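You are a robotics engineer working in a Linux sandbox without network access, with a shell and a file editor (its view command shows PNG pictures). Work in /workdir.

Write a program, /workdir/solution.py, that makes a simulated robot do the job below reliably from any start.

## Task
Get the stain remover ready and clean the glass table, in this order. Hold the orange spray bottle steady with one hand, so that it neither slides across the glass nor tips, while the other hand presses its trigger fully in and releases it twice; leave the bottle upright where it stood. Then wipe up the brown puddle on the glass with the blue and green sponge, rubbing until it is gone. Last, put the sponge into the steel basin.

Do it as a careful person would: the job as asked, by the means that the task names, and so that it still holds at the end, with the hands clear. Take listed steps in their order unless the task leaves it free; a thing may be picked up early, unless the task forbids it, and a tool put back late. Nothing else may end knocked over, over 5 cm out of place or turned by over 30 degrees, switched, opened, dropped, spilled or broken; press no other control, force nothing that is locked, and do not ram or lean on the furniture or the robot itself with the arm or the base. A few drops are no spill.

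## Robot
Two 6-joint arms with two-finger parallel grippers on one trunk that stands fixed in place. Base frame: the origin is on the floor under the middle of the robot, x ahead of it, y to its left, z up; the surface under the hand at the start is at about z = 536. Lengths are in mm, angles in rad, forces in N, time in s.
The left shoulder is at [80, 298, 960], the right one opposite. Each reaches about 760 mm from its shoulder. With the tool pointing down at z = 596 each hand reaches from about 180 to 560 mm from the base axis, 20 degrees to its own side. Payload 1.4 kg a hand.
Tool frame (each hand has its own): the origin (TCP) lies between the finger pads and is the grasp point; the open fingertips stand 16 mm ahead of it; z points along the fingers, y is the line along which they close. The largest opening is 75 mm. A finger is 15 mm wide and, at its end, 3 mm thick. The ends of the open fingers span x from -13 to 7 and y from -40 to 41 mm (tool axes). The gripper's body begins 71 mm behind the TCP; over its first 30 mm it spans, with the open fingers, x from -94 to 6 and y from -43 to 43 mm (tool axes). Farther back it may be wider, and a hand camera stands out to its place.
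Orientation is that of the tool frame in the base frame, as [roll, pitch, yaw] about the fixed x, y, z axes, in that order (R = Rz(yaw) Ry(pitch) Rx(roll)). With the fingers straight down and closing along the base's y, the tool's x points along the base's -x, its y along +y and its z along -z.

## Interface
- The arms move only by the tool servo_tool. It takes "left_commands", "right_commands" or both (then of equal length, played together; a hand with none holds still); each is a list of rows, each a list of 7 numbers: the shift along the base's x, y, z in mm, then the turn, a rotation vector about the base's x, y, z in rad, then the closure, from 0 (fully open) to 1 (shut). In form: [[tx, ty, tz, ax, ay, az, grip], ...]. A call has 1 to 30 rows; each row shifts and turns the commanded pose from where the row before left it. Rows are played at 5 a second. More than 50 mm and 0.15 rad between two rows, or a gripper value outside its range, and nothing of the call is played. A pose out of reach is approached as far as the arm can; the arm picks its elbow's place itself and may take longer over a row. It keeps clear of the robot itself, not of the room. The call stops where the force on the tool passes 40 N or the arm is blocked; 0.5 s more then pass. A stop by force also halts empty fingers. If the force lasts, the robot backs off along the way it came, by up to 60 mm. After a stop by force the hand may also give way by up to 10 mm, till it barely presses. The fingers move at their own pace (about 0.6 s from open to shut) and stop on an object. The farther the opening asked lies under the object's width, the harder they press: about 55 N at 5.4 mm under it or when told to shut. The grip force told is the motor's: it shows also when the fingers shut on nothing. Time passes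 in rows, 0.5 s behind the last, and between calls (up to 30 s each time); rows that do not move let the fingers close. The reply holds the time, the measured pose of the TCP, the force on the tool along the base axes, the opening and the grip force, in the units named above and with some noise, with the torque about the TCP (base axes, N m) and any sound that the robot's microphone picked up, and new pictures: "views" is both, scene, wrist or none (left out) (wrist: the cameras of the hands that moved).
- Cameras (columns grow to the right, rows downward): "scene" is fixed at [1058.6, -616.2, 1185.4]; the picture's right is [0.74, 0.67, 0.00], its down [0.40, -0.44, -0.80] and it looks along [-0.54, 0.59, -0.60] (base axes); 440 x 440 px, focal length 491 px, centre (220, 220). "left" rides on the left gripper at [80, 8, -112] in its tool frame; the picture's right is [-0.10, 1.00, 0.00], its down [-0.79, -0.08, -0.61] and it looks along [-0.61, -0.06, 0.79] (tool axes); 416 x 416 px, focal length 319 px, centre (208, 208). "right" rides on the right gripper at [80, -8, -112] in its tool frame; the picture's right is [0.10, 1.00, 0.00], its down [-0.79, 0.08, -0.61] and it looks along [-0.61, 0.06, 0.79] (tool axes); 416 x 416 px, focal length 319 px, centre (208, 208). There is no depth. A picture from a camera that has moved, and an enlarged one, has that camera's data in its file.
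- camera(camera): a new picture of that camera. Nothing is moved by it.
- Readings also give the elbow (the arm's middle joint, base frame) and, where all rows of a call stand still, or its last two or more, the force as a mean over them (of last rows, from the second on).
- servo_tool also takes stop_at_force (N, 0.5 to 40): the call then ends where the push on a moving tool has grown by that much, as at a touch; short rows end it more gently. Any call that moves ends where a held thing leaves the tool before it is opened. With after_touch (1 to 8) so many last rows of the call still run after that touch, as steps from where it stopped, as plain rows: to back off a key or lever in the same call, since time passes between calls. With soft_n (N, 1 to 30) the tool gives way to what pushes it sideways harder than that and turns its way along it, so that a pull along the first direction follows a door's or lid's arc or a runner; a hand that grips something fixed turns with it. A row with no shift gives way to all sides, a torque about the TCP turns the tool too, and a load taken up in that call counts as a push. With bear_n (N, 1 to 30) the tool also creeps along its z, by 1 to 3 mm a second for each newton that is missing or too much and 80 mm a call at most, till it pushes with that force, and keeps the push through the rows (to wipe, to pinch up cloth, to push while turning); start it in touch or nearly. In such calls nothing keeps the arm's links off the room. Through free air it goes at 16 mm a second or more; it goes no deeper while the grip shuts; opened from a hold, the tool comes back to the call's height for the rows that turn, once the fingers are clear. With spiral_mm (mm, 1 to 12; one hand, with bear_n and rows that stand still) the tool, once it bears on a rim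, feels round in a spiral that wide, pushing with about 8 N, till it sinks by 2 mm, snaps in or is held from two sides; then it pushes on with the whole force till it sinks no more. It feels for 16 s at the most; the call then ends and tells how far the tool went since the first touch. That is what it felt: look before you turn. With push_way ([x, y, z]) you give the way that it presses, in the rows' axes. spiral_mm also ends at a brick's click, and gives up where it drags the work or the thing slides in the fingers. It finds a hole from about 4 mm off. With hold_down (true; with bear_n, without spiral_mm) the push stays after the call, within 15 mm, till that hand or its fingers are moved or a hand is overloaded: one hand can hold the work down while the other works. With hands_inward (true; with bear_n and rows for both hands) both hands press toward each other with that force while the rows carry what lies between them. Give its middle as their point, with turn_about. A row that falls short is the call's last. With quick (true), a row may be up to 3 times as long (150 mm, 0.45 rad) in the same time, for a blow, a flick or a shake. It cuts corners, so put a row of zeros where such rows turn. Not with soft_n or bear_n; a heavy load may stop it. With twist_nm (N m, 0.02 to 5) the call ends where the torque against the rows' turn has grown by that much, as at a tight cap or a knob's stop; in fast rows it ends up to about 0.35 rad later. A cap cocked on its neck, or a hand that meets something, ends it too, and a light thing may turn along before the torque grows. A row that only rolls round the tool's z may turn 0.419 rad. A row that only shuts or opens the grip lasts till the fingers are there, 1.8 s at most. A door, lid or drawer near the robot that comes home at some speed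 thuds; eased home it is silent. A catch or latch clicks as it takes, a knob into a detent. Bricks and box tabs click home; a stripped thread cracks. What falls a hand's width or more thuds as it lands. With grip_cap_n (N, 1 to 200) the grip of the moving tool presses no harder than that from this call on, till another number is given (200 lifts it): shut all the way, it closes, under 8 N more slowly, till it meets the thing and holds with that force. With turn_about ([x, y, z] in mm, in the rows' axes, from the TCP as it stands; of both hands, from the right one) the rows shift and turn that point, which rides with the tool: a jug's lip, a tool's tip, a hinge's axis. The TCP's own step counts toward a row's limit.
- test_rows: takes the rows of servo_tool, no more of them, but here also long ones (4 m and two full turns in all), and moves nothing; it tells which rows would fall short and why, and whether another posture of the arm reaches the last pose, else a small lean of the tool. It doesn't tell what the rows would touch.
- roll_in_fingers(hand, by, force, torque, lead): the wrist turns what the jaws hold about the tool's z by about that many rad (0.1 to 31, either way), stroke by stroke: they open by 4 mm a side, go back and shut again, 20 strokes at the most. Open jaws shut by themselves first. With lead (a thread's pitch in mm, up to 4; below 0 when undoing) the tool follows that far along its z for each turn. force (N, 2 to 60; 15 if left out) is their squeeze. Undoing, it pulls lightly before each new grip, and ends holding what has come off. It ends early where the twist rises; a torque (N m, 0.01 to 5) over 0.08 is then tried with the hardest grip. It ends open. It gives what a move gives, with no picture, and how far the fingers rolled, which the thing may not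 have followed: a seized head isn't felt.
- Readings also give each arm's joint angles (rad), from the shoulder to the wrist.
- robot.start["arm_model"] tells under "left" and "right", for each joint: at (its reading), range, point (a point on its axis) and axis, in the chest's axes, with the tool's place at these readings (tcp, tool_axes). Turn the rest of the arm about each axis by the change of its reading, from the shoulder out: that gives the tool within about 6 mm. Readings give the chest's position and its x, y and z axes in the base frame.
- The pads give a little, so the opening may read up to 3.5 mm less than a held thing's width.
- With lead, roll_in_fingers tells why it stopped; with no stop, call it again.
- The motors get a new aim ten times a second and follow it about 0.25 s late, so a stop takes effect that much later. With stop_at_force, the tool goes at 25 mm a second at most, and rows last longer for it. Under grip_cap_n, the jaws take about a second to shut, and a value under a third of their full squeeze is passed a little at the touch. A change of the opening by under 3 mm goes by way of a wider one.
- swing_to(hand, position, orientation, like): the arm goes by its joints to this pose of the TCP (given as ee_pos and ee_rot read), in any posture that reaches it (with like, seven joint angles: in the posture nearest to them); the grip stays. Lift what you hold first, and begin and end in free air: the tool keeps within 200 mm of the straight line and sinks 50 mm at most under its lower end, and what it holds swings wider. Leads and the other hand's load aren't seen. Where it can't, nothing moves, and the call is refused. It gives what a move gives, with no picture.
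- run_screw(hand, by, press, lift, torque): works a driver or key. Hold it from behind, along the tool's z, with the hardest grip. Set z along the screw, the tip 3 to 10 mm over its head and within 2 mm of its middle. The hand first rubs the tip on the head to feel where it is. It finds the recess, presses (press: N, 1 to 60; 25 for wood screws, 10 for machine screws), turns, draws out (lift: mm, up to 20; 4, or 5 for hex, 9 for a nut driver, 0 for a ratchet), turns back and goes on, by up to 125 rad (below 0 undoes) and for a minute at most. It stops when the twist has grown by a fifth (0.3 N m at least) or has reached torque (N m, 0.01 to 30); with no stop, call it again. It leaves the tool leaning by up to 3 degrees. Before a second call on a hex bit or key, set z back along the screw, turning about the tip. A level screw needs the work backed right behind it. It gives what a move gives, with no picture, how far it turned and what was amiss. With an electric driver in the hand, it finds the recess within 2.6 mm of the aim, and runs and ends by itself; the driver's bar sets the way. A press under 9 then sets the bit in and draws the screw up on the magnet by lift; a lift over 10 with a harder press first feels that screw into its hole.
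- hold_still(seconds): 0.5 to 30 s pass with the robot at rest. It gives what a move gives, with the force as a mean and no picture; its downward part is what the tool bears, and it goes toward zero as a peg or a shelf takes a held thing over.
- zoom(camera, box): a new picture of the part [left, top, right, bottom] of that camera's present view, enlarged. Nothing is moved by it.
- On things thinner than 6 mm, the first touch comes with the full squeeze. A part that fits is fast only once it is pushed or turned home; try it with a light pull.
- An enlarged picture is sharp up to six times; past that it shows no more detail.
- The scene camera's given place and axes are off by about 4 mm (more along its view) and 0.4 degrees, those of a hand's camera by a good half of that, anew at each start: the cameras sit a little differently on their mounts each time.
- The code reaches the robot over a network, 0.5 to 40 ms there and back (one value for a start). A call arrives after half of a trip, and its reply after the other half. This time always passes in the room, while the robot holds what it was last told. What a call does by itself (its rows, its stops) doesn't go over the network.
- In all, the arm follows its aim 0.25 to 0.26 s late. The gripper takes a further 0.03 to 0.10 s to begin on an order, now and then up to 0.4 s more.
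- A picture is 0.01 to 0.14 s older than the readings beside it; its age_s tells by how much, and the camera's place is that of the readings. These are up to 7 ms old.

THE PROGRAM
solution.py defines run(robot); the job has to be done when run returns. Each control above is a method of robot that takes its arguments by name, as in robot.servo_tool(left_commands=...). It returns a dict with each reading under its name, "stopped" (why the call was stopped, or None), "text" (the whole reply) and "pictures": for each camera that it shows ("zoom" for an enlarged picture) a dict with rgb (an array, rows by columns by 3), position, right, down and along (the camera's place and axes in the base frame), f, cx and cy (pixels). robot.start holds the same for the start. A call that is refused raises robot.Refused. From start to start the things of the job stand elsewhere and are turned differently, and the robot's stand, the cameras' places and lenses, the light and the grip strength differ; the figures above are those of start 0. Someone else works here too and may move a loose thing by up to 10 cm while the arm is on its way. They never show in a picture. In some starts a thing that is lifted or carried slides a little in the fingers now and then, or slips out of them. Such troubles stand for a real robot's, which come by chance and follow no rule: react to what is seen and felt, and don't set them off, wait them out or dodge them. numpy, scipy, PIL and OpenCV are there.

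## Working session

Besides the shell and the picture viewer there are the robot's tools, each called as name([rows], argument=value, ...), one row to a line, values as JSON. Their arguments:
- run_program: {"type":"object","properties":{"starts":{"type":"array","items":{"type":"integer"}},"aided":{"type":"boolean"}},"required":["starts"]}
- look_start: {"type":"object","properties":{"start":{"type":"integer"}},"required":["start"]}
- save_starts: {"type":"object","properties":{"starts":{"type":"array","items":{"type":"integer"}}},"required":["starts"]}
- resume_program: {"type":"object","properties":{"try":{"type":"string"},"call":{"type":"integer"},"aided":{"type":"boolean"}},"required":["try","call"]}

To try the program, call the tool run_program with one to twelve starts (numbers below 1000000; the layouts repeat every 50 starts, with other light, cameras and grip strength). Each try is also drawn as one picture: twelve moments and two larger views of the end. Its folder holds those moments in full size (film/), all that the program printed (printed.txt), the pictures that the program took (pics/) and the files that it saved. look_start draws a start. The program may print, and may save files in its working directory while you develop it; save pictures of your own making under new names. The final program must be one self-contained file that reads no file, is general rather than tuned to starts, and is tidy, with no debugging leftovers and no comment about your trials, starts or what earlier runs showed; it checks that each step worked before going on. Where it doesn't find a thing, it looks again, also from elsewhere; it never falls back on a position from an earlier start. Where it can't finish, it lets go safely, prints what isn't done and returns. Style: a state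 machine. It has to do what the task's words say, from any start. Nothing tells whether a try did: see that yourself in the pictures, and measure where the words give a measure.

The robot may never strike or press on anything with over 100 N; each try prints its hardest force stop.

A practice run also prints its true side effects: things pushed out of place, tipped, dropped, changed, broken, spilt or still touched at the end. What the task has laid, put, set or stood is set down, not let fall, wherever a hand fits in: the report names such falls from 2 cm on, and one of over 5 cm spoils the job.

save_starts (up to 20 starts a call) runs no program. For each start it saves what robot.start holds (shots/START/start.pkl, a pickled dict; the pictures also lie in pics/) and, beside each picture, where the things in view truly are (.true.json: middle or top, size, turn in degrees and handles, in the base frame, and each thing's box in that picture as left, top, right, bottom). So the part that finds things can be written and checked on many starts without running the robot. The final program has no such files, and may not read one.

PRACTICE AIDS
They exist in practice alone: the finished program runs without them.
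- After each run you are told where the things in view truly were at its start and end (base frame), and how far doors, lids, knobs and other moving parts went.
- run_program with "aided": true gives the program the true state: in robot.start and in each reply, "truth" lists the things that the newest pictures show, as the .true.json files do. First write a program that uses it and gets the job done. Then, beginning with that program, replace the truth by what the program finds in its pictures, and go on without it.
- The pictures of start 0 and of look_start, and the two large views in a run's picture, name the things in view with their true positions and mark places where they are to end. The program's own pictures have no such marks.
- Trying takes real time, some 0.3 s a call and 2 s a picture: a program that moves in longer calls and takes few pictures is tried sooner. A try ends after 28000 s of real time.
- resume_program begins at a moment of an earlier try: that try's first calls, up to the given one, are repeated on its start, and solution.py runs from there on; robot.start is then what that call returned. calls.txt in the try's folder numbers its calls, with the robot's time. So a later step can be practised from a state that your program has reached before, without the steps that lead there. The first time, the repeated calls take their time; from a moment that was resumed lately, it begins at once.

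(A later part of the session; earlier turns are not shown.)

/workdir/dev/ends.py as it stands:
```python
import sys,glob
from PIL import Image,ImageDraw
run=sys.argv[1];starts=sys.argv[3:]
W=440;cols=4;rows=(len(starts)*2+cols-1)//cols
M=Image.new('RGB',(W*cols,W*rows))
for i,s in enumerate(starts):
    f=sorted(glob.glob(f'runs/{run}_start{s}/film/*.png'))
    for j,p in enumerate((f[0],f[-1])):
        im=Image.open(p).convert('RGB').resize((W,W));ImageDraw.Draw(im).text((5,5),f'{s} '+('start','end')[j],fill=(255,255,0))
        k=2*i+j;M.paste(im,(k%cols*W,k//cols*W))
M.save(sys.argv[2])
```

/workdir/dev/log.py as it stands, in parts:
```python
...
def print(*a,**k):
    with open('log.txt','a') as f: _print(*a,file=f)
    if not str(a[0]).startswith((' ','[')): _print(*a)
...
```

View /workdir/insp91_a.png

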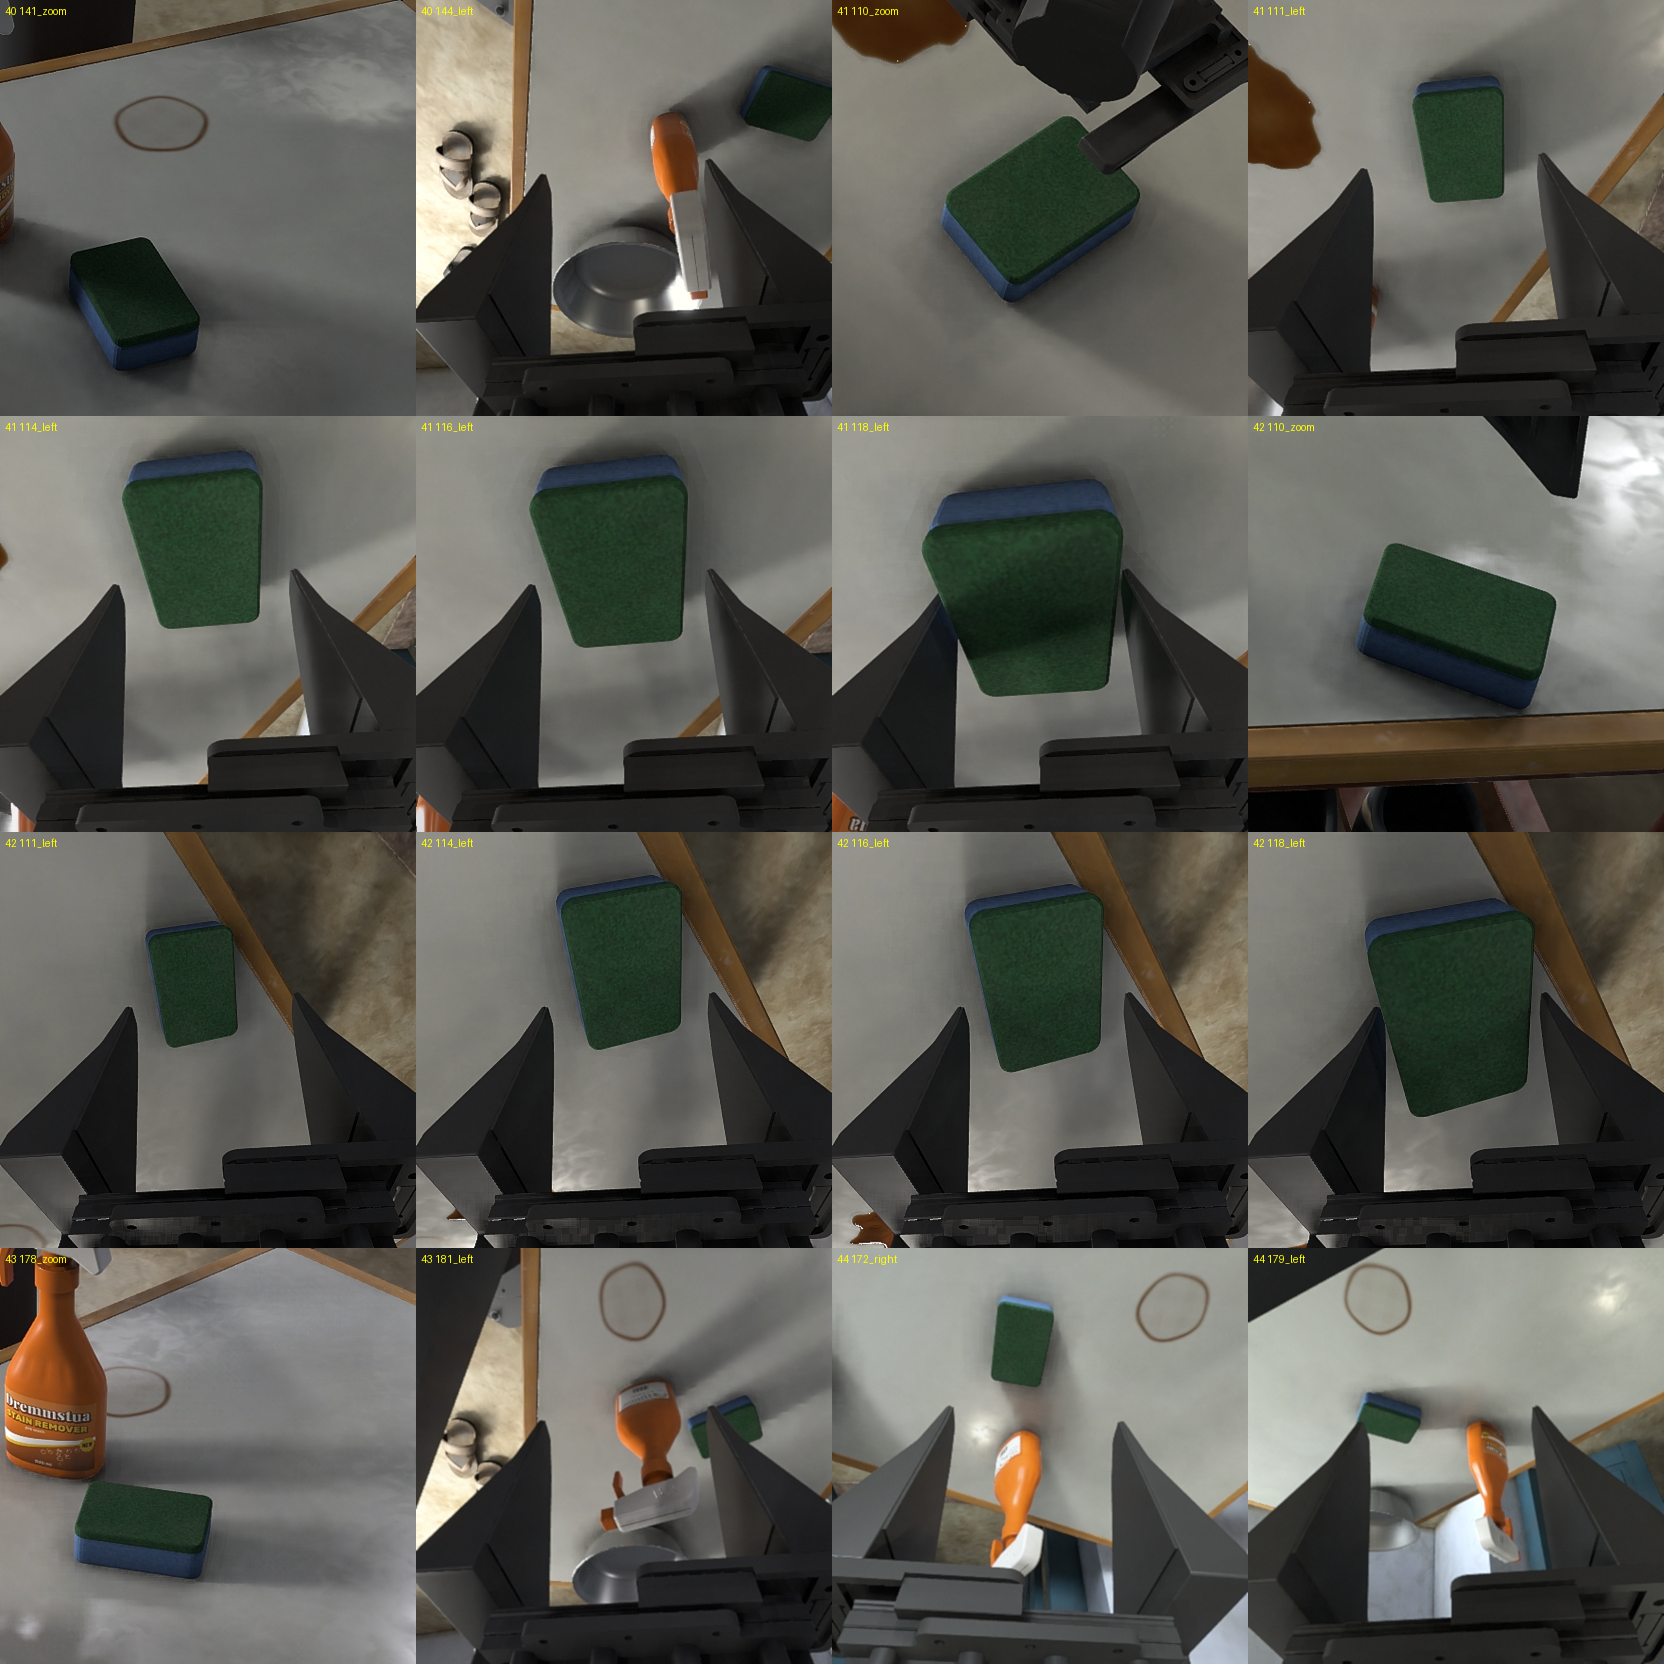

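View /workdir/insp91_b.png

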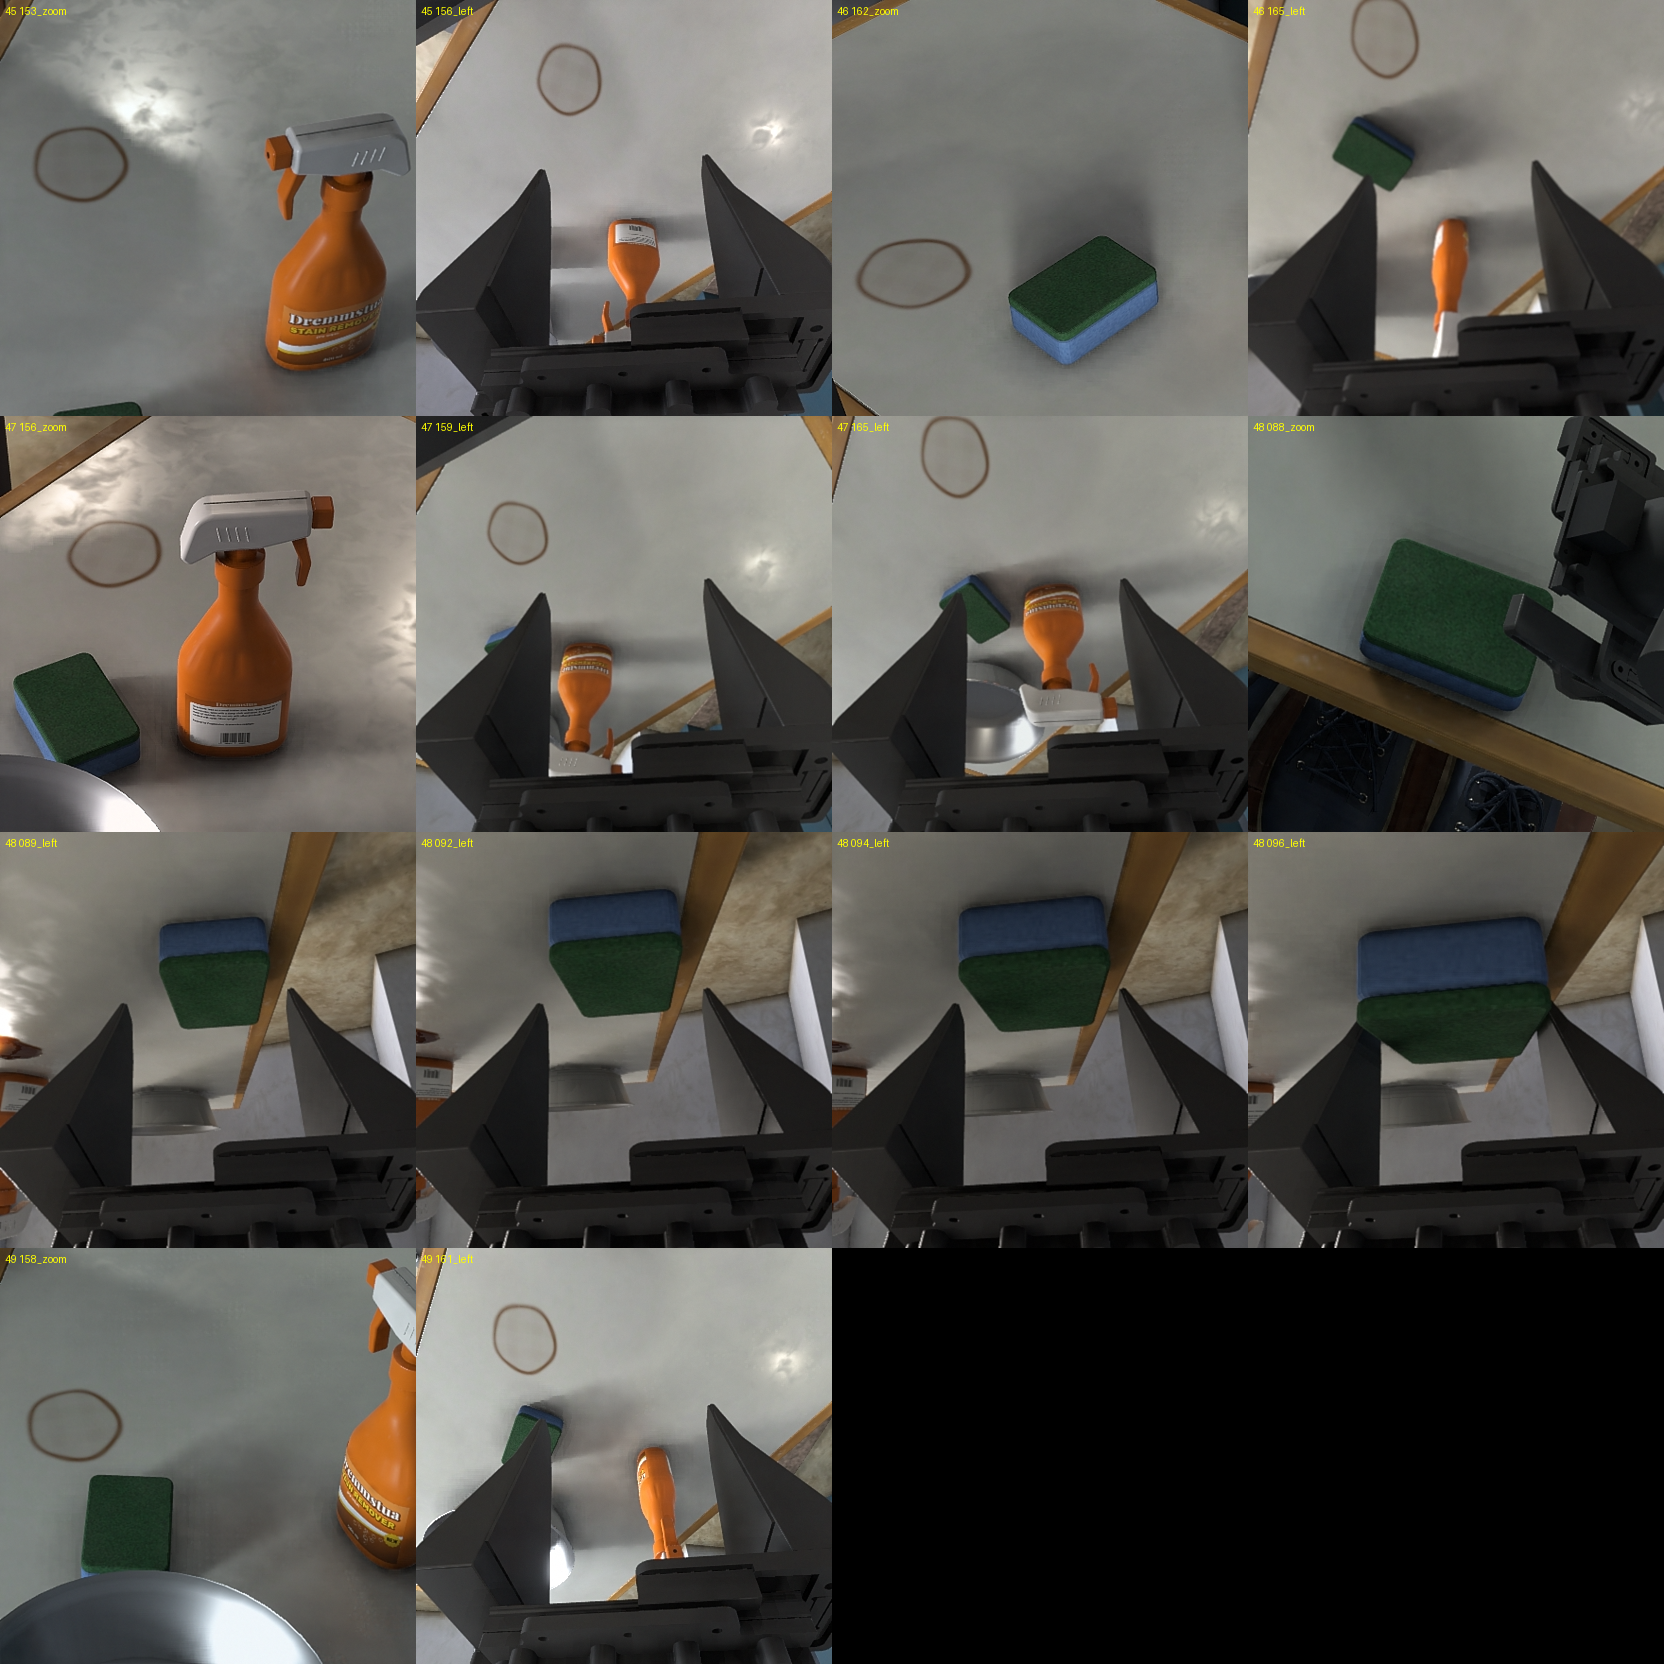

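```bash
cd /workdir; python3 - <<'EOF'
import glob,os
from PIL import Image,ImageDraw
tiles=[]
for s in (41,42,48):
    f=sorted(glob.glob(f'runs/091_start{s}/pics/*.png'));n=[os.path.basename(p)[:-4] for p in f]
    i=[k for k,x in enumerate(n) if x.endswith('left')][-1]
    sc=[k for k in range(i,len(n)) if n[k].endswith('scene')]
    print(s,n[i:i+12])
    tiles.append((s,n[sc[2]-1],f[sc[2]-1]))
M=Image.new('RGB',(560*3,560))
for k,(s,n,p) in enumerate(tiles):
    im=Image.open(p).convert('RGB').resize((560,560));ImageDraw.Draw(im).text((5,5),f'{s} {n}',fill=(255,255,0));M.paste(im,(k*560,0))
M.save('insp91_c.png')
EOF
cat runs/091_start4*/printed.txt; cmp solution.py runs/091_start40/solution.py && echo same
```

```text
41 ['118_left', '124_scene', '125_zoom', '126_zoom', '151_scene', '152_zoom', '153_zoom', '157_scene', '158_zoom', '159_right', '162_right', '164_right']
42 ['118_left', '124_scene', '125_zoom', '126_zoom', '152_scene', '153_zoom', '154_zoom', '158_scene', '159_zoom', '160_right', '163_right', '165_right']
48 ['096_left', '102_scene', '103_zoom', '104_zoom', '130_scene', '131_zoom', '132_zoom', '136_scene', '137_zoom', '138_right', '141_right', '143_right']
The job is done.
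The job is done.
The job is done.
The job is done.
The job is done.
The job is done.
The job is done.
The job is done.
The job is done.
The job is done.
same
```

View /workdir/insp91_c.png

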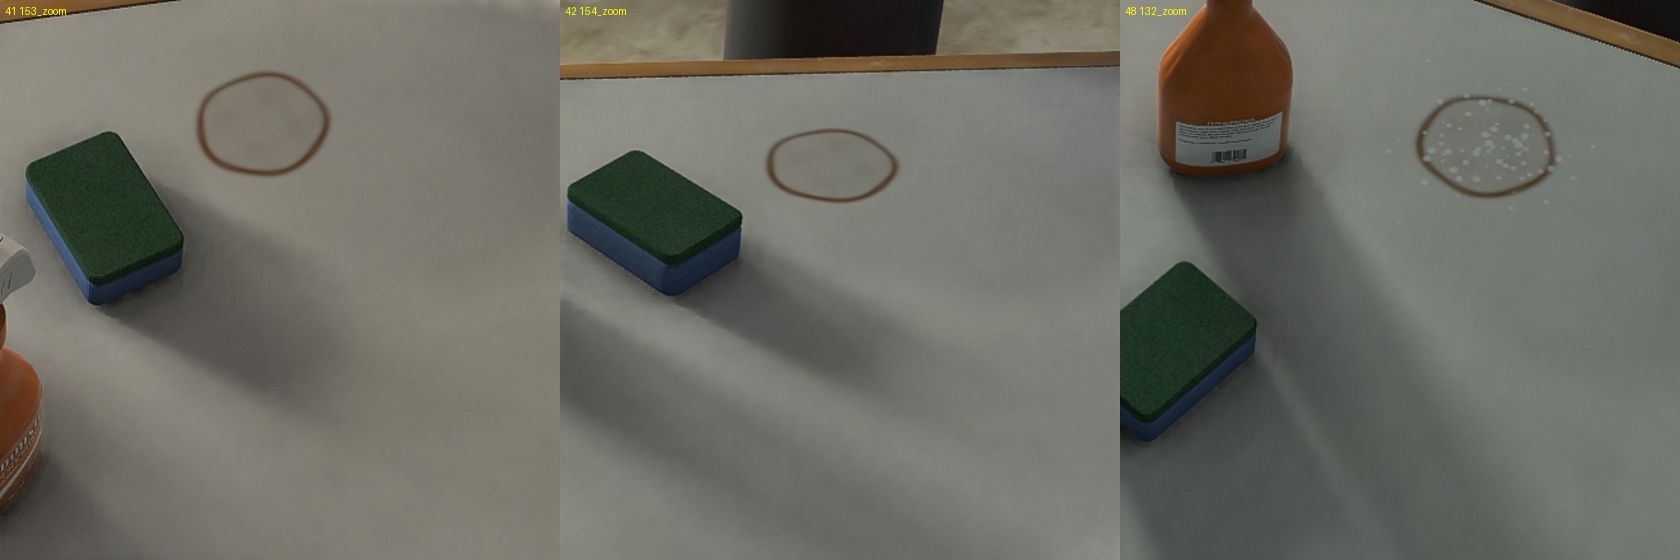

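```bash
cd /workdir; sed -n 1,60p solution.py; grep -n "print(" solution.py; grep -n -i "#" solution.py | head -60; grep -n -i -E "\b(start [0-9]|trial|run [0-9]|earlier run|debug|todo|pickle|json|imwrite|\.save)\b" solution.py; python3 -m pyflakes solution.py 2>&1 | head
```

```text
"""Prime a spray bottle with two hands, wipe up a puddle with a sponge and put the sponge into a basin.

The scene camera finds the things. Each hand then homes in with its own camera by fitting the thing's outline,
which also tells how far the soft arm lies from where it reads. The job itself is the state machine `Job`.
Lengths are in mm, angles in rad and forces in N, in the robot's base frame unless told otherwise.
"""

import collections
import contextlib
import enum
import functools
import itertools
import operator
import re
from dataclasses import dataclass, replace

import cv2
import numpy as np
from scipy.optimize import least_squares
from scipy.spatial import ConvexHull
from scipy.spatial.distance import cdist
from scipy.spatial.transform import Rotation

TABLE_Z = 536.0
X, Y, UP = np.eye(3)
last = operator.itemgetter(-1)


# --------------------------------------------------------------------------- geometry

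def pose(rotation=None, position=(0, 0, 0)):
    """A 4 x 4 rigid transform."""
    result = np.eye(4)
    if rotation is not None:
        result[:3, :3] = rotation
    result[:3, 3] = position
    return result


def turn(vector):
    return Rotation.from_rotvec(np.asarray(vector, float)).as_matrix()


def turn_between(first, second):
    """The rotation vector that takes the first pose's axes to the second's."""
    return Rotation.from_matrix(second[:3, :3] @ first[:3, :3].T).as_rotvec()


def tool_axes(z, x):
    return np.column_stack([x, np.cross(z, x), z])


def apply(transform, points):
    return np.asarray(points, float) @ transform[:3, :3].T + transform[:3, 3]


def swung(transform, pivot, first, second, share=1.0):
    """The pose turned about the pivot by this share of the turn that takes the first direction to the second."""
    axis = np.cross(first, second)
    size = np.linalg.norm(axis) + 1e-12
1758:                print(f"Setback while {state.value}: {setback}")
1779:        print("Not done: " + "; ".join(missed) + "." if missed else "The job is done.")
29:# --------------------------------------------------------------------------- geometry
109:# --------------------------------------------------------------------------- arm model
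314:# --------------------------------------------------------------------------- pictures
441:# --------------------------------------------------------------------------- shapes and their fit
695:# --------------------------------------------------------------------------- finding things
856:# --------------------------------------------------------------------------- moving
1194:# --------------------------------------------------------------------------- grasps on the bottle
1384:# --------------------------------------------------------------------------- plans for the sponge
1541:# --------------------------------------------------------------------------- keeping track of the things
1713:# --------------------------------------------------------------------------- the job
1781:    # ---- moves that several states share
1864:    # ---- states
169:        def misfit(trial):
170:            reached = self.tool(trial)
674:        def misfit(trial):
675:            error = ((view.project(apply(moved(trial * spread), points)) - targets) * normals).sum(1) / scale
676:            return np.concatenate([0.5 * weights * error / (1 + error ** 2) ** 0.4, trial])
python3.13: No module named pyflakes
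```

run_program(starts=[31000,31002,31003,31004,31006,31007,31008,31010,31011])

```text
start 31000: the program ran to its end; ended at 221 s after 208 calls; force stops 0; side effects: none; picture: runs/092_start31000/film.png
truly, at the start (base frame, mm): small spray bottle middle [575.0, 165.0, 648.0], turned -177.0 degrees; small spray bottle trigger middle [605.0, 167.0, 716.0], turned to -0.0 degrees (shut 0.0, open 20.0); sponge middle [509.0, 298.0, 552.0]; steel basin middle [723.0, -215.0, 575.0], turned 119.0 degrees
truly, at the end (base frame, mm): small spray bottle middle [572.0, 166.0, 648.0], turned -176.0 degrees; small spray bottle trigger middle [603.0, 169.0, 716.0], turned to -0.0 degrees (shut 0.0, open 20.0); sponge middle [701.0, -215.0, 556.0]; steel basin middle [723.0, -215.0, 575.0], turned 119.0 degrees
truly, parts that move: small spray bottle trigger turns from 0 (shut) to 20 (open) degrees: -0 at the start, -0 to 20 on the way, -0 at the end
The job is done.

start 31002: the program ran to its end; ended at 207 s after 165 calls; force stops 0; side effects: none; picture: runs/092_start31002/film.png
truly, at the start (base frame, mm): small spray bottle middle [602.0, 59.0, 648.0], turned 176.0 degrees; small spray bottle trigger middle [633.0, 57.0, 716.0], turned to -0.0 degrees (shut 0.0, open 20.0); sponge middle [578.0, 272.0, 552.0]; steel basin middle [570.0, -215.0, 575.0], turned 32.0 degrees
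truly, at the end (base frame, mm): small spray bottle middle [602.0, 61.0, 648.0], turned 178.0 degrees; small spray bottle trigger middle [633.0, 60.0, 716.0], turned to -0.0 degrees (shut 0.0, open 20.0); sponge middle [557.0, -215.0, 556.0]; steel basin middle [570.0, -215.0, 575.0], turned 32.0 degrees
truly, parts that move: small spray bottle trigger turns from 0 (shut) to 20 (open) degrees: -0 at the start, -0 to 20 on the way, -0 at the end
The job is done.

start 31003: the program ran to its end; ended at 196 s after 151 calls; force stops 0; side effects: none; picture: runs/092_start31003/film.png
truly, at the start (base frame, mm): small spray bottle middle [479.0, -30.0, 648.0], turned 169.0 degrees; small spray bottle trigger middle [509.0, -36.0, 716.0], turned to -0.0 degrees (shut 0.0, open 20.0); sponge middle [553.0, 191.0, 552.0]; steel basin middle [530.0, -336.0, 575.0], turned -67.0 degrees
truly, at the end (base frame, mm): small spray bottle middle [479.0, -32.0, 648.0], turned 170.0 degrees; small spray bottle trigger middle [509.0, -37.0, 716.0], turned to -0.0 degrees (shut 0.0, open 20.0); sponge middle [528.0, -317.0, 556.0]; steel basin middle [530.0, -336.0, 575.0], turned -67.0 degrees
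truly, parts that move: small spray bottle trigger turns from 0 (shut) to 20 (open) degrees: -0 at the start, -0 to 20 on the way, -0 at the end
The job is done.

start 31004: the program ran to its end; ended at 219 s after 171 calls; force stops 0; side effects: none; picture: runs/092_start31004/film.png
truly, at the start (base frame, mm): small spray bottle middle [534.0, -51.0, 648.0], turned 15.0 degrees; small spray bottle trigger middle [505.0, -59.0, 716.0], turned to -0.0 degrees (shut 0.0, open 20.0); sponge middle [492.0, 289.0, 552.0]; steel basin middle [508.0, -353.0, 575.0], turned -135.0 degrees
truly, at the end (base frame, mm): small spray bottle middle [534.0, -50.0, 648.0], turned 15.0 degrees; small spray bottle trigger middle [504.0, -58.0, 716.0], turned to -0.0 degrees (shut 0.0, open 20.0); sponge middle [512.0, -354.0, 556.0]; steel basin middle [508.0, -353.0, 575.0], turned -135.0 degrees
truly, parts that move: small spray bottle trigger turns from 0 (shut) to 20 (open) degrees: -0 at the start, -0 to 20 on the way, -0 at the end
The job is done.

start 31006: the program ran to its end; ended at 200 s after 172 calls; force stops 0; side effects: none; picture: runs/092_start31006/film.png
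truly, at the start (base frame, mm): small spray bottle middle [565.0, -3.0, 648.0], turned 93.0 degrees; small spray bottle trigger middle [566.0, -33.0, 716.0], turned to -0.0 degrees (shut 0.0, open 20.0); sponge middle [568.0, 272.0, 552.0]; steel basin middle [740.0, -244.0, 575.0], turned -120.0 degrees
truly, at the end (base frame, mm): small spray bottle middle [564.0, -2.0, 648.0], turned 93.0 degrees; small spray bottle trigger middle [566.0, -32.0, 716.0], turned to -0.0 degrees (shut 0.0, open 20.0); sponge middle [721.0, -241.0, 556.0]; steel basin middle [740.0, -244.0, 575.0], turned -120.0 degrees
truly, parts that move: small spray bottle trigger turns from 0 (shut) to 20 (open) degrees: -0 at the start, -0 to 20 on the way, -0 at the end
The job is done.

start 31007: the program ran to its end; ended at 205 s after 167 calls; force stops 0; side effects: none; picture: runs/092_start31007/film.png
truly, at the start (base frame, mm): small spray bottle middle [518.0, -47.0, 648.0], turned -125.0 degrees; small spray bottle trigger middle [536.0, -22.0, 716.0], turned to -0.0 degrees (shut 0.0, open 20.0); sponge middle [531.0, 223.0, 552.0]; steel basin middle [658.0, -276.0, 575.0], turned 48.0 degrees
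truly, at the end (base frame, mm): small spray bottle middle [518.0, -47.0, 648.0], turned -125.0 degrees; small spray bottle trigger middle [536.0, -22.0, 716.0], turned to -0.0 degrees (shut 0.0, open 20.0); sponge middle [660.0, -263.0, 556.0]; steel basin middle [658.0, -276.0, 575.0], turned 48.0 degrees
truly, parts that move: small spray bottle trigger turns from 0 (shut) to 20 (open) degrees: -0 at the start, -0 to 20 on the way, -0 at the end
The job is done.

start 31008: the program ran to its end; ended at 215 s after 167 calls; force stops 0; side effects: none; picture: runs/092_start31008/film.png
truly, at the start (base frame, mm): small spray bottle middle [587.0, 7.0, 648.0], turned -170.0 degrees; small spray bottle trigger middle [617.0, 12.0, 716.0], turned to -0.0 degrees (shut 0.0, open 20.0); sponge middle [344.0, 296.0, 552.0]; steel basin middle [503.0, -291.0, 575.0], turned -65.0 degrees
truly, at the end (base frame, mm): small spray bottle middle [588.0, 8.0, 648.0], turned -171.0 degrees; small spray bottle trigger middle [618.0, 13.0, 716.0], turned to -0.0 degrees (shut 0.0, open 20.0); sponge middle [501.0, -285.0, 556.0]; steel basin middle [503.0, -291.0, 575.0], turned -65.0 degrees
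truly, parts that move: small spray bottle trigger turns from 0 (shut) to 20 (open) degrees: -0 at the start, -0 to 20 on the way, -0 at the end
The job is done.

start 31010: the program ran to its end; ended at 216 s after 177 calls; force stops 0; side effects: none; picture: runs/092_start31010/film.png
truly, at the start (base frame, mm): small spray bottle middle [459.0, 33.0, 648.0], turned -138.0 degrees; small spray bottle trigger middle [482.0, 53.0, 716.0], turned to -0.0 degrees (shut 0.0, open 20.0); sponge middle [560.0, 197.0, 552.0]; steel basin middle [619.0, -243.0, 575.0], turned 119.0 degrees
truly, at the end (base frame, mm): small spray bottle middle [459.0, 33.0, 648.0], turned -137.0 degrees; small spray bottle trigger middle [481.0, 54.0, 716.0], turned to -0.0 degrees (shut 0.0, open 20.0); sponge middle [605.0, -236.0, 556.0]; steel basin middle [619.0, -243.0, 575.0], turned 119.0 degrees
truly, parts that move: small spray bottle trigger turns from 0 (shut) to 20 (open) degrees: -0 at the start, -0 to 20 on the way, -0 at the end
The job is done.

start 31011: the program ran to its end; ended at 217 s after 161 calls; force stops 0; side effects: none; picture: runs/092_start31011/film.png
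truly, at the start (base frame, mm): small spray bottle middle [489.0, 36.0, 648.0], turned -26.0 degrees; small spray bottle trigger middle [462.0, 49.0, 716.0], turned to -0.0 degrees (shut 0.0, open 20.0); sponge middle [404.0, 296.0, 552.0]; steel basin middle [525.0, -327.0, 575.0], turned -136.0 degrees
truly, at the end (base frame, mm): small spray bottle middle [485.0, 34.0, 648.0], turned -26.0 degrees; small spray bottle trigger middle [458.0, 47.0, 716.0], turned to -0.0 degrees (shut 0.0, open 20.0); sponge middle [517.0, -311.0, 556.0]; steel basin middle [525.0, -327.0, 575.0], turned -136.0 degrees
truly, parts that move: small spray bottle trigger turns from 0 (shut) to 20 (open) degrees: -0 at the start, -0 to 20 on the way, -0 at the end
The job is done.
```

run_program(starts=[47012,47014,47015,47016,47019,47020,47022,47023,47025])

```text
start 47012: the program ran to its end; ended at 210 s after 170 calls; force stops 0; side effects: none; picture: runs/093_start47012/film.png
truly, at the start (base frame, mm): small spray bottle middle [538.0, 40.0, 648.0], turned -111.0 degrees; small spray bottle trigger middle [548.0, 69.0, 716.0], turned to -0.0 degrees (shut 0.0, open 20.0); sponge middle [544.0, 285.0, 552.0]; steel basin middle [622.0, -297.0, 575.0], turned 121.0 degrees
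truly, at the end (base frame, mm): small spray bottle middle [538.0, 40.0, 648.0], turned -111.0 degrees; small spray bottle trigger middle [549.0, 69.0, 716.0], turned to -0.0 degrees (shut 0.0, open 20.0); sponge middle [610.0, -288.0, 556.0]; steel basin middle [622.0, -297.0, 575.0], turned 121.0 degrees
truly, parts that move: small spray bottle trigger turns from 0 (shut) to 20 (open) degrees: -0 at the start, -0 to 20 on the way, -0 at the end
The job is done.

start 47014: the program ran to its end; ended at 212 s after 155 calls; force stops 0; side effects: none; picture: runs/093_start47014/film.png
truly, at the start (base frame, mm): small spray bottle middle [626.0, -24.0, 648.0], turned -75.0 degrees; small spray bottle trigger middle [618.0, 5.0, 716.0], turned to -0.0 degrees (shut 0.0, open 20.0); sponge middle [619.0, 267.0, 552.0]; steel basin middle [535.0, -338.0, 575.0], turned 114.0 degrees
truly, at the end (base frame, mm): small spray bottle middle [625.0, -24.0, 648.0], turned -75.0 degrees; small spray bottle trigger middle [617.0, 5.0, 716.0], turned to -0.0 degrees (shut 0.0, open 20.0); sponge middle [535.0, -325.0, 556.0]; steel basin middle [535.0, -338.0, 575.0], turned 114.0 degrees
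truly, parts that move: small spray bottle trigger turns from 0 (shut) to 20 (open) degrees: -0 at the start, -0 to 20 on the way, -0 at the end
The job is done.

start 47015: the program ran to its end; ended at 218 s after 168 calls; force stops 0; side effects: none; picture: runs/093_start47015/film.png
truly, at the start (base frame, mm): small spray bottle middle [364.0, -34.0, 648.0], turned 53.0 degrees; small spray bottle trigger middle [346.0, -58.0, 716.0], turned to -0.0 degrees (shut 0.0, open 20.0); sponge middle [369.0, 293.0, 552.0]; steel basin middle [517.0, -347.0, 575.0], turned -26.0 degrees
truly, at the end (base frame, mm): small spray bottle middle [362.0, -35.0, 648.0], turned 53.0 degrees; small spray bottle trigger middle [343.0, -60.0, 716.0], turned to -0.0 degrees (shut 0.0, open 20.0); sponge middle [518.0, -331.0, 556.0]; steel basin middle [517.0, -347.0, 575.0], turned -26.0 degrees
truly, parts that move: small spray bottle trigger turns from 0 (shut) to 20 (open) degrees: -0 at the start, -0 to 20 on the way, -0 at the end
The job is done.

start 47016: the program ran to its end; ended at 210 s after 158 calls; force stops 0; side effects: none; picture: runs/093_start47016/film.png
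truly, at the start (base frame, mm): small spray bottle middle [593.0, 28.0, 648.0], turned 96.0 degrees; small spray bottle trigger middle [596.0, -3.0, 716.0], turned to -0.0 degrees (shut 0.0, open 20.0); sponge middle [348.0, 299.0, 552.0]; steel basin middle [628.0, -244.0, 575.0], turned 61.0 degrees
truly, at the end (base frame, mm): small spray bottle middle [589.0, 26.0, 648.0], turned 95.0 degrees; small spray bottle trigger middle [592.0, -4.0, 716.0], turned to -0.0 degrees (shut 0.0, open 20.0); sponge middle [614.0, -228.0, 556.0]; steel basin middle [628.0, -244.0, 575.0], turned 61.0 degrees
truly, parts that move: small spray bottle trigger turns from 0 (shut) to 20 (open) degrees: -0 at the start, -0 to 20 on the way, -0 at the end
The job is done.

start 47019: the program ran to its end; ended at 197 s after 160 calls; force stops 0; side effects: none; picture: runs/093_start47019/film.png
truly, at the start (base frame, mm): small spray bottle middle [472.0, -128.0, 648.0], turned 38.0 degrees; small spray bottle trigger middle [448.0, -146.0, 716.0], turned to -0.0 degrees (shut 0.0, open 20.0); sponge middle [423.0, 320.0, 552.0]; steel basin middle [713.0, -282.0, 575.0], turned 147.0 degrees
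truly, at the end (base frame, mm): small spray bottle middle [472.0, -127.0, 648.0], turned 37.0 degrees; small spray bottle trigger middle [448.0, -146.0, 716.0], turned to -0.0 degrees (shut 0.0, open 20.0); sponge middle [692.0, -281.0, 556.0]; steel basin middle [713.0, -282.0, 575.0], turned 147.0 degrees
truly, parts that move: small spray bottle trigger turns from 0 (shut) to 20 (open) degrees: -0 at the start, -0 to 20 on the way, -0 at the end
The job is done.

start 47020: the program ran to its end; ended at 220 s after 169 calls; force stops 0; side effects: none; picture: runs/093_start47020/film.png
truly, at the start (base frame, mm): small spray bottle middle [591.0, 164.0, 648.0], turned 77.0 degrees; small spray bottle trigger middle [584.0, 135.0, 716.0], turned to -0.0 degrees (shut 0.0, open 20.0); sponge middle [546.0, 410.0, 552.0]; steel basin middle [518.0, -265.0, 575.0], turned 160.0 degrees
truly, at the end (base frame, mm): small spray bottle middle [589.0, 165.0, 648.0], turned 78.0 degrees; small spray bottle trigger middle [583.0, 135.0, 716.0], turned to -0.0 degrees (shut 0.0, open 20.0); sponge middle [522.0, -253.0, 556.0]; steel basin middle [518.0, -265.0, 575.0], turned 160.0 degrees
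truly, parts that move: small spray bottle trigger turns from 0 (shut) to 20 (open) degrees: -0 at the start, -0 to 20 on the way, -0 at the end
The job is done.

start 47022: the program ran to its end; ended at 233 s after 172 calls; force stops 0; side effects: none; picture: runs/093_start47022/film.png
truly, at the start (base frame, mm): small spray bottle middle [562.0, 96.0, 648.0], turned 57.0 degrees; small spray bottle trigger middle [545.0, 71.0, 716.0], turned to -0.0 degrees (shut 0.0, open 20.0); sponge middle [455.0, 253.0, 552.0]; steel basin middle [535.0, -278.0, 575.0], turned 144.0 degrees
truly, at the end (base frame, mm): small spray bottle middle [560.0, 97.0, 648.0], turned 57.0 degrees; small spray bottle trigger middle [543.0, 72.0, 716.0], turned to -0.0 degrees (shut 0.0, open 20.0); sponge middle [529.0, -269.0, 556.0]; steel basin middle [535.0, -278.0, 575.0], turned 144.0 degrees
truly, parts that move: small spray bottle trigger turns from 0 (shut) to 20 (open) degrees: -0 at the start, -0 to 20 on the way, -0 at the end
The job is done.

start 47023: the program ran to its end; ended at 221 s after 155 calls; force stops 0; side effects: none; picture: runs/093_start47023/film.png
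truly, at the start (base frame, mm): small spray bottle middle [517.0, 49.0, 648.0], turned -90.0 degrees; small spray bottle trigger middle [517.0, 80.0, 716.0], turned to -0.0 degrees (shut 0.0, open 20.0); sponge middle [414.0, 335.0, 552.0]; steel basin middle [579.0, -229.0, 575.0], turned 128.0 degrees
truly, at the end (base frame, mm): small spray bottle middle [515.0, 49.0, 648.0], turned -89.0 degrees; small spray bottle trigger middle [515.0, 80.0, 716.0], turned to -0.0 degrees (shut 0.0, open 20.0); sponge middle [559.0, -222.0, 556.0]; steel basin middle [579.0, -229.0, 575.0], turned 128.0 degrees
truly, parts that move: small spray bottle trigger turns from 0 (shut) to 20 (open) degrees: -0 at the start, -0 to 20 on the way, -0 at the end
The job is done.

start 47025: the program ran to its end; ended at 208 s after 167 calls; force stops 0; side effects: none; picture: runs/093_start47025/film.png
truly, at the start (base frame, mm): small spray bottle middle [641.0, 29.0, 648.0], turned 131.0 degrees; small spray bottle trigger middle [660.0, 6.0, 716.0], turned to -0.0 degrees (shut 0.0, open 20.0); sponge middle [572.0, 240.0, 552.0]; steel basin middle [526.0, -212.0, 575.0], turned 99.0 degrees
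truly, at the end (base frame, mm): small spray bottle middle [639.0, 29.0, 648.0], turned 130.0 degrees; small spray bottle trigger middle [659.0, 5.0, 716.0], turned to -0.0 degrees (shut 0.0, open 20.0); sponge middle [529.0, -218.0, 556.0]; steel basin middle [526.0, -212.0, 575.0], turned 99.0 degrees
truly, parts that move: small spray bottle trigger turns from 0 (shut) to 20 (open) degrees: -0 at the start, -0 to 20 on the way, -0 at the end
The job is done.
```

run_program(starts=[58026,58028,58029,58031,58032,58033,58034,58035,58037,58039])

```text
start 58026: the program ran to its end; ended at 209 s after 168 calls; force stops 0; side effects: none; picture: runs/094_start58026/film.png
truly, at the start (base frame, mm): small spray bottle middle [475.0, 150.0, 648.0], turned 129.0 degrees; small spray bottle trigger middle [494.0, 127.0, 716.0], turned to -0.0 degrees (shut 0.0, open 20.0); sponge middle [443.0, 357.0, 552.0]; steel basin middle [629.0, -226.0, 575.0], turned 16.0 degrees
truly, at the end (base frame, mm): small spray bottle middle [475.0, 149.0, 648.0], turned 129.0 degrees; small spray bottle trigger middle [495.0, 125.0, 716.0], turned to -0.0 degrees (shut 0.0, open 20.0); sponge middle [614.0, -218.0, 556.0]; steel basin middle [629.0, -226.0, 575.0], turned 16.0 degrees
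truly, parts that move: small spray bottle trigger turns from 0 (shut) to 20 (open) degrees: -0 at the start, -0 to 20 on the way, -0 at the end
The job is done.

start 58028: the program ran to its end; ended at 217 s after 174 calls; force stops 0; side effects: none; picture: runs/094_start58028/film.png
truly, at the start (base frame, mm): small spray bottle middle [554.0, 194.0, 648.0], turned -54.0 degrees; small spray bottle trigger middle [536.0, 219.0, 716.0], turned to -0.0 degrees (shut 0.0, open 20.0); sponge middle [573.0, 322.0, 552.0]; steel basin middle [551.0, -226.0, 575.0], turned 146.0 degrees
truly, at the end (base frame, mm): small spray bottle middle [553.0, 192.0, 648.0], turned -54.0 degrees; small spray bottle trigger middle [535.0, 216.0, 716.0], turned to -0.0 degrees (shut 0.0, open 20.0); sponge middle [540.0, -228.0, 556.0]; steel basin middle [551.0, -226.0, 575.0], turned 146.0 degrees
truly, parts that move: small spray bottle trigger turns from 0 (shut) to 20 (open) degrees: -0 at the start, -0 to 20 on the way, -0 at the end
The job is done.

start 58029: the program ran to its end; ended at 202 s after 160 calls; force stops 0; side effects: none; picture: runs/094_start58029/film.png
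truly, at the start (base frame, mm): small spray bottle middle [580.0, -32.0, 648.0], turned -27.0 degrees; small spray bottle trigger middle [553.0, -19.0, 716.0], turned to -0.0 degrees (shut 0.0, open 20.0); sponge middle [506.0, 186.0, 552.0]; steel basin middle [465.0, -240.0, 575.0], turned 178.0 degrees
truly, at the end (base frame, mm): small spray bottle middle [580.0, -34.0, 648.0], turned -26.0 degrees; small spray bottle trigger middle [552.0, -20.0, 716.0], turned to -0.0 degrees (shut 0.0, open 20.0); sponge middle [459.0, -228.0, 556.0]; steel basin middle [465.0, -240.0, 575.0], turned 178.0 degrees
truly, parts that move: small spray bottle trigger turns from 0 (shut) to 20 (open) degrees: -0 at the start, -0 to 20 on the way, -0 at the end
The job is done.

start 58031: the program ran to its end; ended at 206 s after 180 calls; force stops 0; side effects: none; picture: runs/094_start58031/film.png
truly, at the start (base frame, mm): small spray bottle middle [641.0, 109.0, 648.0], turned 115.0 degrees; small spray bottle trigger middle [653.0, 81.0, 716.0], turned to -0.0 degrees (shut 0.0, open 20.0); sponge middle [475.0, 348.0, 552.0]; steel basin middle [574.0, -226.0, 575.0], turned 35.0 degrees
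truly, at the end (base frame, mm): small spray bottle middle [639.0, 107.0, 648.0], turned 114.0 degrees; small spray bottle trigger middle [652.0, 79.0, 716.0], turned to -0.0 degrees (shut 0.0, open 20.0); sponge middle [557.0, -222.0, 556.0]; steel basin middle [574.0, -226.0, 575.0], turned 35.0 degrees
truly, parts that move: small spray bottle trigger turns from 0 (shut) to 20 (open) degrees: -0 at the start, -0 to 20 on the way, -0 at the end
The job is done.

start 58032: the program ran to its end; ended at 213 s after 162 calls; force stops 0; side effects: none; picture: runs/094_start58032/film.png
truly, at the start (base frame, mm): small spray bottle middle [537.0, -120.0, 648.0], turned 75.0 degrees; small spray bottle trigger middle [528.0, -149.0, 716.0], turned to -0.0 degrees (shut 0.0, open 20.0); sponge middle [484.0, 298.0, 552.0]; steel basin middle [733.0, -281.0, 575.0], turned 115.0 degrees
truly, at the end (base frame, mm): small spray bottle middle [536.0, -120.0, 648.0], turned 74.0 degrees; small spray bottle trigger middle [528.0, -149.0, 716.0], turned to -0.0 degrees (shut 0.0, open 20.0); sponge middle [713.0, -273.0, 556.0]; steel basin middle [733.0, -281.0, 575.0], turned 115.0 degrees
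truly, parts that move: small spray bottle trigger turns from 0 (shut) to 20 (open) degrees: -0 at the start, -0 to 20 on the way, -0 at the end
The job is done.

start 58033: the program ran to its end; ended at 219 s after 180 calls; force stops 0; side effects: none; picture: runs/094_start58033/film.png
truly, at the start (base frame, mm): small spray bottle middle [536.0, 113.0, 648.0], turned -129.0 degrees; small spray bottle trigger middle [555.0, 136.0, 716.0], turned to -0.0 degrees (shut 0.0, open 20.0); sponge middle [573.0, 241.0, 552.0]; steel basin middle [688.0, -260.0, 575.0], turned -62.0 degrees
truly, at the end (base frame, mm): small spray bottle middle [535.0, 112.0, 648.0], turned -128.0 degrees; small spray bottle trigger middle [554.0, 136.0, 716.0], turned to -0.0 degrees (shut 0.0, open 20.0); sponge middle [676.0, -254.0, 556.0]; steel basin middle [688.0, -260.0, 575.0], turned -62.0 degrees
truly, parts that move: small spray bottle trigger turns from 0 (shut) to 20 (open) degrees: -0 at the start, -0 to 20 on the way, -0 at the end
The job is done.

start 58034: the program ran to its end; ended at 229 s after 185 calls; force stops 0; side effects: none; picture: runs/094_start58034/film.png
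truly, at the start (base frame, mm): small spray bottle middle [551.0, 7.0, 648.0], turned 101.0 degrees; small spray bottle trigger middle [557.0, -24.0, 716.0], turned to -0.0 degrees (shut 0.0, open 20.0); sponge middle [447.0, 246.0, 552.0]; steel basin middle [632.0, -270.0, 575.0], turned 174.0 degrees
truly, at the end (base frame, mm): small spray bottle middle [549.0, 7.0, 648.0], turned 99.0 degrees; small spray bottle trigger middle [554.0, -23.0, 716.0], turned to -0.0 degrees (shut 0.0, open 20.0); sponge middle [626.0, -262.0, 556.0]; steel basin middle [632.0, -270.0, 575.0], turned 174.0 degrees
truly, parts that move: small spray bottle trigger turns from 0 (shut) to 20 (open) degrees: -0 at the start, -0 to 20 on the way, -0 at the end
The job is done.

start 58035: the program ran to its end; ended at 206 s after 169 calls; force stops 0; side effects: none; picture: runs/094_start58035/film.png
truly, at the start (base frame, mm): small spray bottle middle [526.0, 82.0, 648.0], turned 46.0 degrees; small spray bottle trigger middle [504.0, 60.0, 716.0], turned to -0.0 degrees (shut 0.0, open 20.0); sponge middle [411.0, 258.0, 552.0]; steel basin middle [619.0, -179.0, 575.0], turned -37.0 degrees
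truly, at the end (base frame, mm): small spray bottle middle [527.0, 84.0, 648.0], turned 45.0 degrees; small spray bottle trigger middle [506.0, 62.0, 716.0], turned to -0.0 degrees (shut 0.0, open 20.0); sponge middle [615.0, -169.0, 556.0]; steel basin middle [619.0, -179.0, 575.0], turned -37.0 degrees
truly, parts that move: small spray bottle trigger turns from 0 (shut) to 20 (open) degrees: -0 at the start, -0 to 20 on the way, -0 at the end
The job is done.

start 58037: the program ran to its end; ended at 234 s after 200 calls; force stops 0; side effects: none; picture: runs/094_start58037/film.png
truly, at the start (base frame, mm): small spray bottle middle [564.0, 100.0, 648.0], turned -120.0 degrees; small spray bottle trigger middle [579.0, 127.0, 716.0], turned to -0.0 degrees (shut 0.0, open 20.0); sponge middle [503.0, 197.0, 552.0]; steel basin middle [505.0, -349.0, 575.0], turned 112.0 degrees
truly, at the end (base frame, mm): small spray bottle middle [563.0, 100.0, 648.0], turned -119.0 degrees; small spray bottle trigger middle [578.0, 127.0, 716.0], turned to -0.0 degrees (shut 0.0, open 20.0); sponge middle [508.0, -342.0, 556.0]; steel basin middle [505.0, -349.0, 575.0], turned 112.0 degrees
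truly, parts that move: small spray bottle trigger turns from 0 (shut) to 20 (open) degrees: -0 at the start, -0 to 20 on the way, -0 at the end
The job is done.

start 58039: the program ran to its end; ended at 230 s after 179 calls; force stops 0; side effects: none; picture: runs/094_start58039/film.png
truly, at the start (base frame, mm): small spray bottle middle [554.0, 88.0, 648.0], turned -75.0 degrees; small spray bottle trigger middle [546.0, 118.0, 716.0], turned to -0.0 degrees (shut 0.0, open 20.0); sponge middle [608.0, 216.0, 552.0]; steel basin middle [538.0, -264.0, 575.0], turned 58.0 degrees
truly, at the end (base frame, mm): small spray bottle middle [554.0, 87.0, 648.0], turned -75.0 degrees; small spray bottle trigger middle [546.0, 117.0, 716.0], turned to -0.0 degrees (shut 0.0, open 20.0); sponge middle [537.0, -264.0, 556.0]; steel basin middle [538.0, -264.0, 575.0], turned 58.0 degrees
truly, parts that move: small spray bottle trigger turns from 0 (shut) to 20 (open) degrees: -0 at the start, -0 to 20 on the way, -0 at the end
The job is done.
```

```bash
cd /workdir; cat > dev/insp.py <<'EOF'
import sys,glob,os
from PIL import Image,ImageDraw
out=sys.argv[1];tiles=[]
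for d in sorted(sum((glob.glob(f'runs/{r}_start*') for r in sys.argv[2:]),[])):
    s=d.split('start')[1]
    f=sorted(glob.glob(d+'/pics/*.png'));n=[os.path.basename(p)[:-4] for p in f]
    num=[int(x[:3]) for x in n]
    i=max((k for k in range(1,len(n)) if n[k].endswith('scene') and n[k-1].endswith('zoom')),key=lambda k:num[k]-num[k-1])
    j=next(k for k in range(i+1,len(n)) if n[k].endswith('scene'))
    z=max(k for k in range(i,j) if n[k].endswith('zoom'))
    for k in sorted({z,j-1}): tiles.append((s,n[k],f[k]))
W=340;cols=5;rows=(len(tiles)+cols-1)//cols
M=Image.new('RGB',(W*cols,W*rows))
for k,(s,n,p) in enumerate(tiles):
    im=Image.open(p).convert('RGB').resize((W,W),Image.LANCZOS);ImageDraw.Draw(im).text((5,5),f'{s} {n}',fill=(255,255,0));M.paste(im,(k%cols*W,k//cols*W))
M.save(out)
EOF
for r in 090 092 093 094; do python3 dev/insp.py insp$r.png $r; done; python3 dev/ends.py 094 ends94.png 58026 58028 58029 58031 58032 58033 58034 58035 58037 58039; cmp solution.py runs/094_start58039/solution.py && echo same
```

```text
same
```

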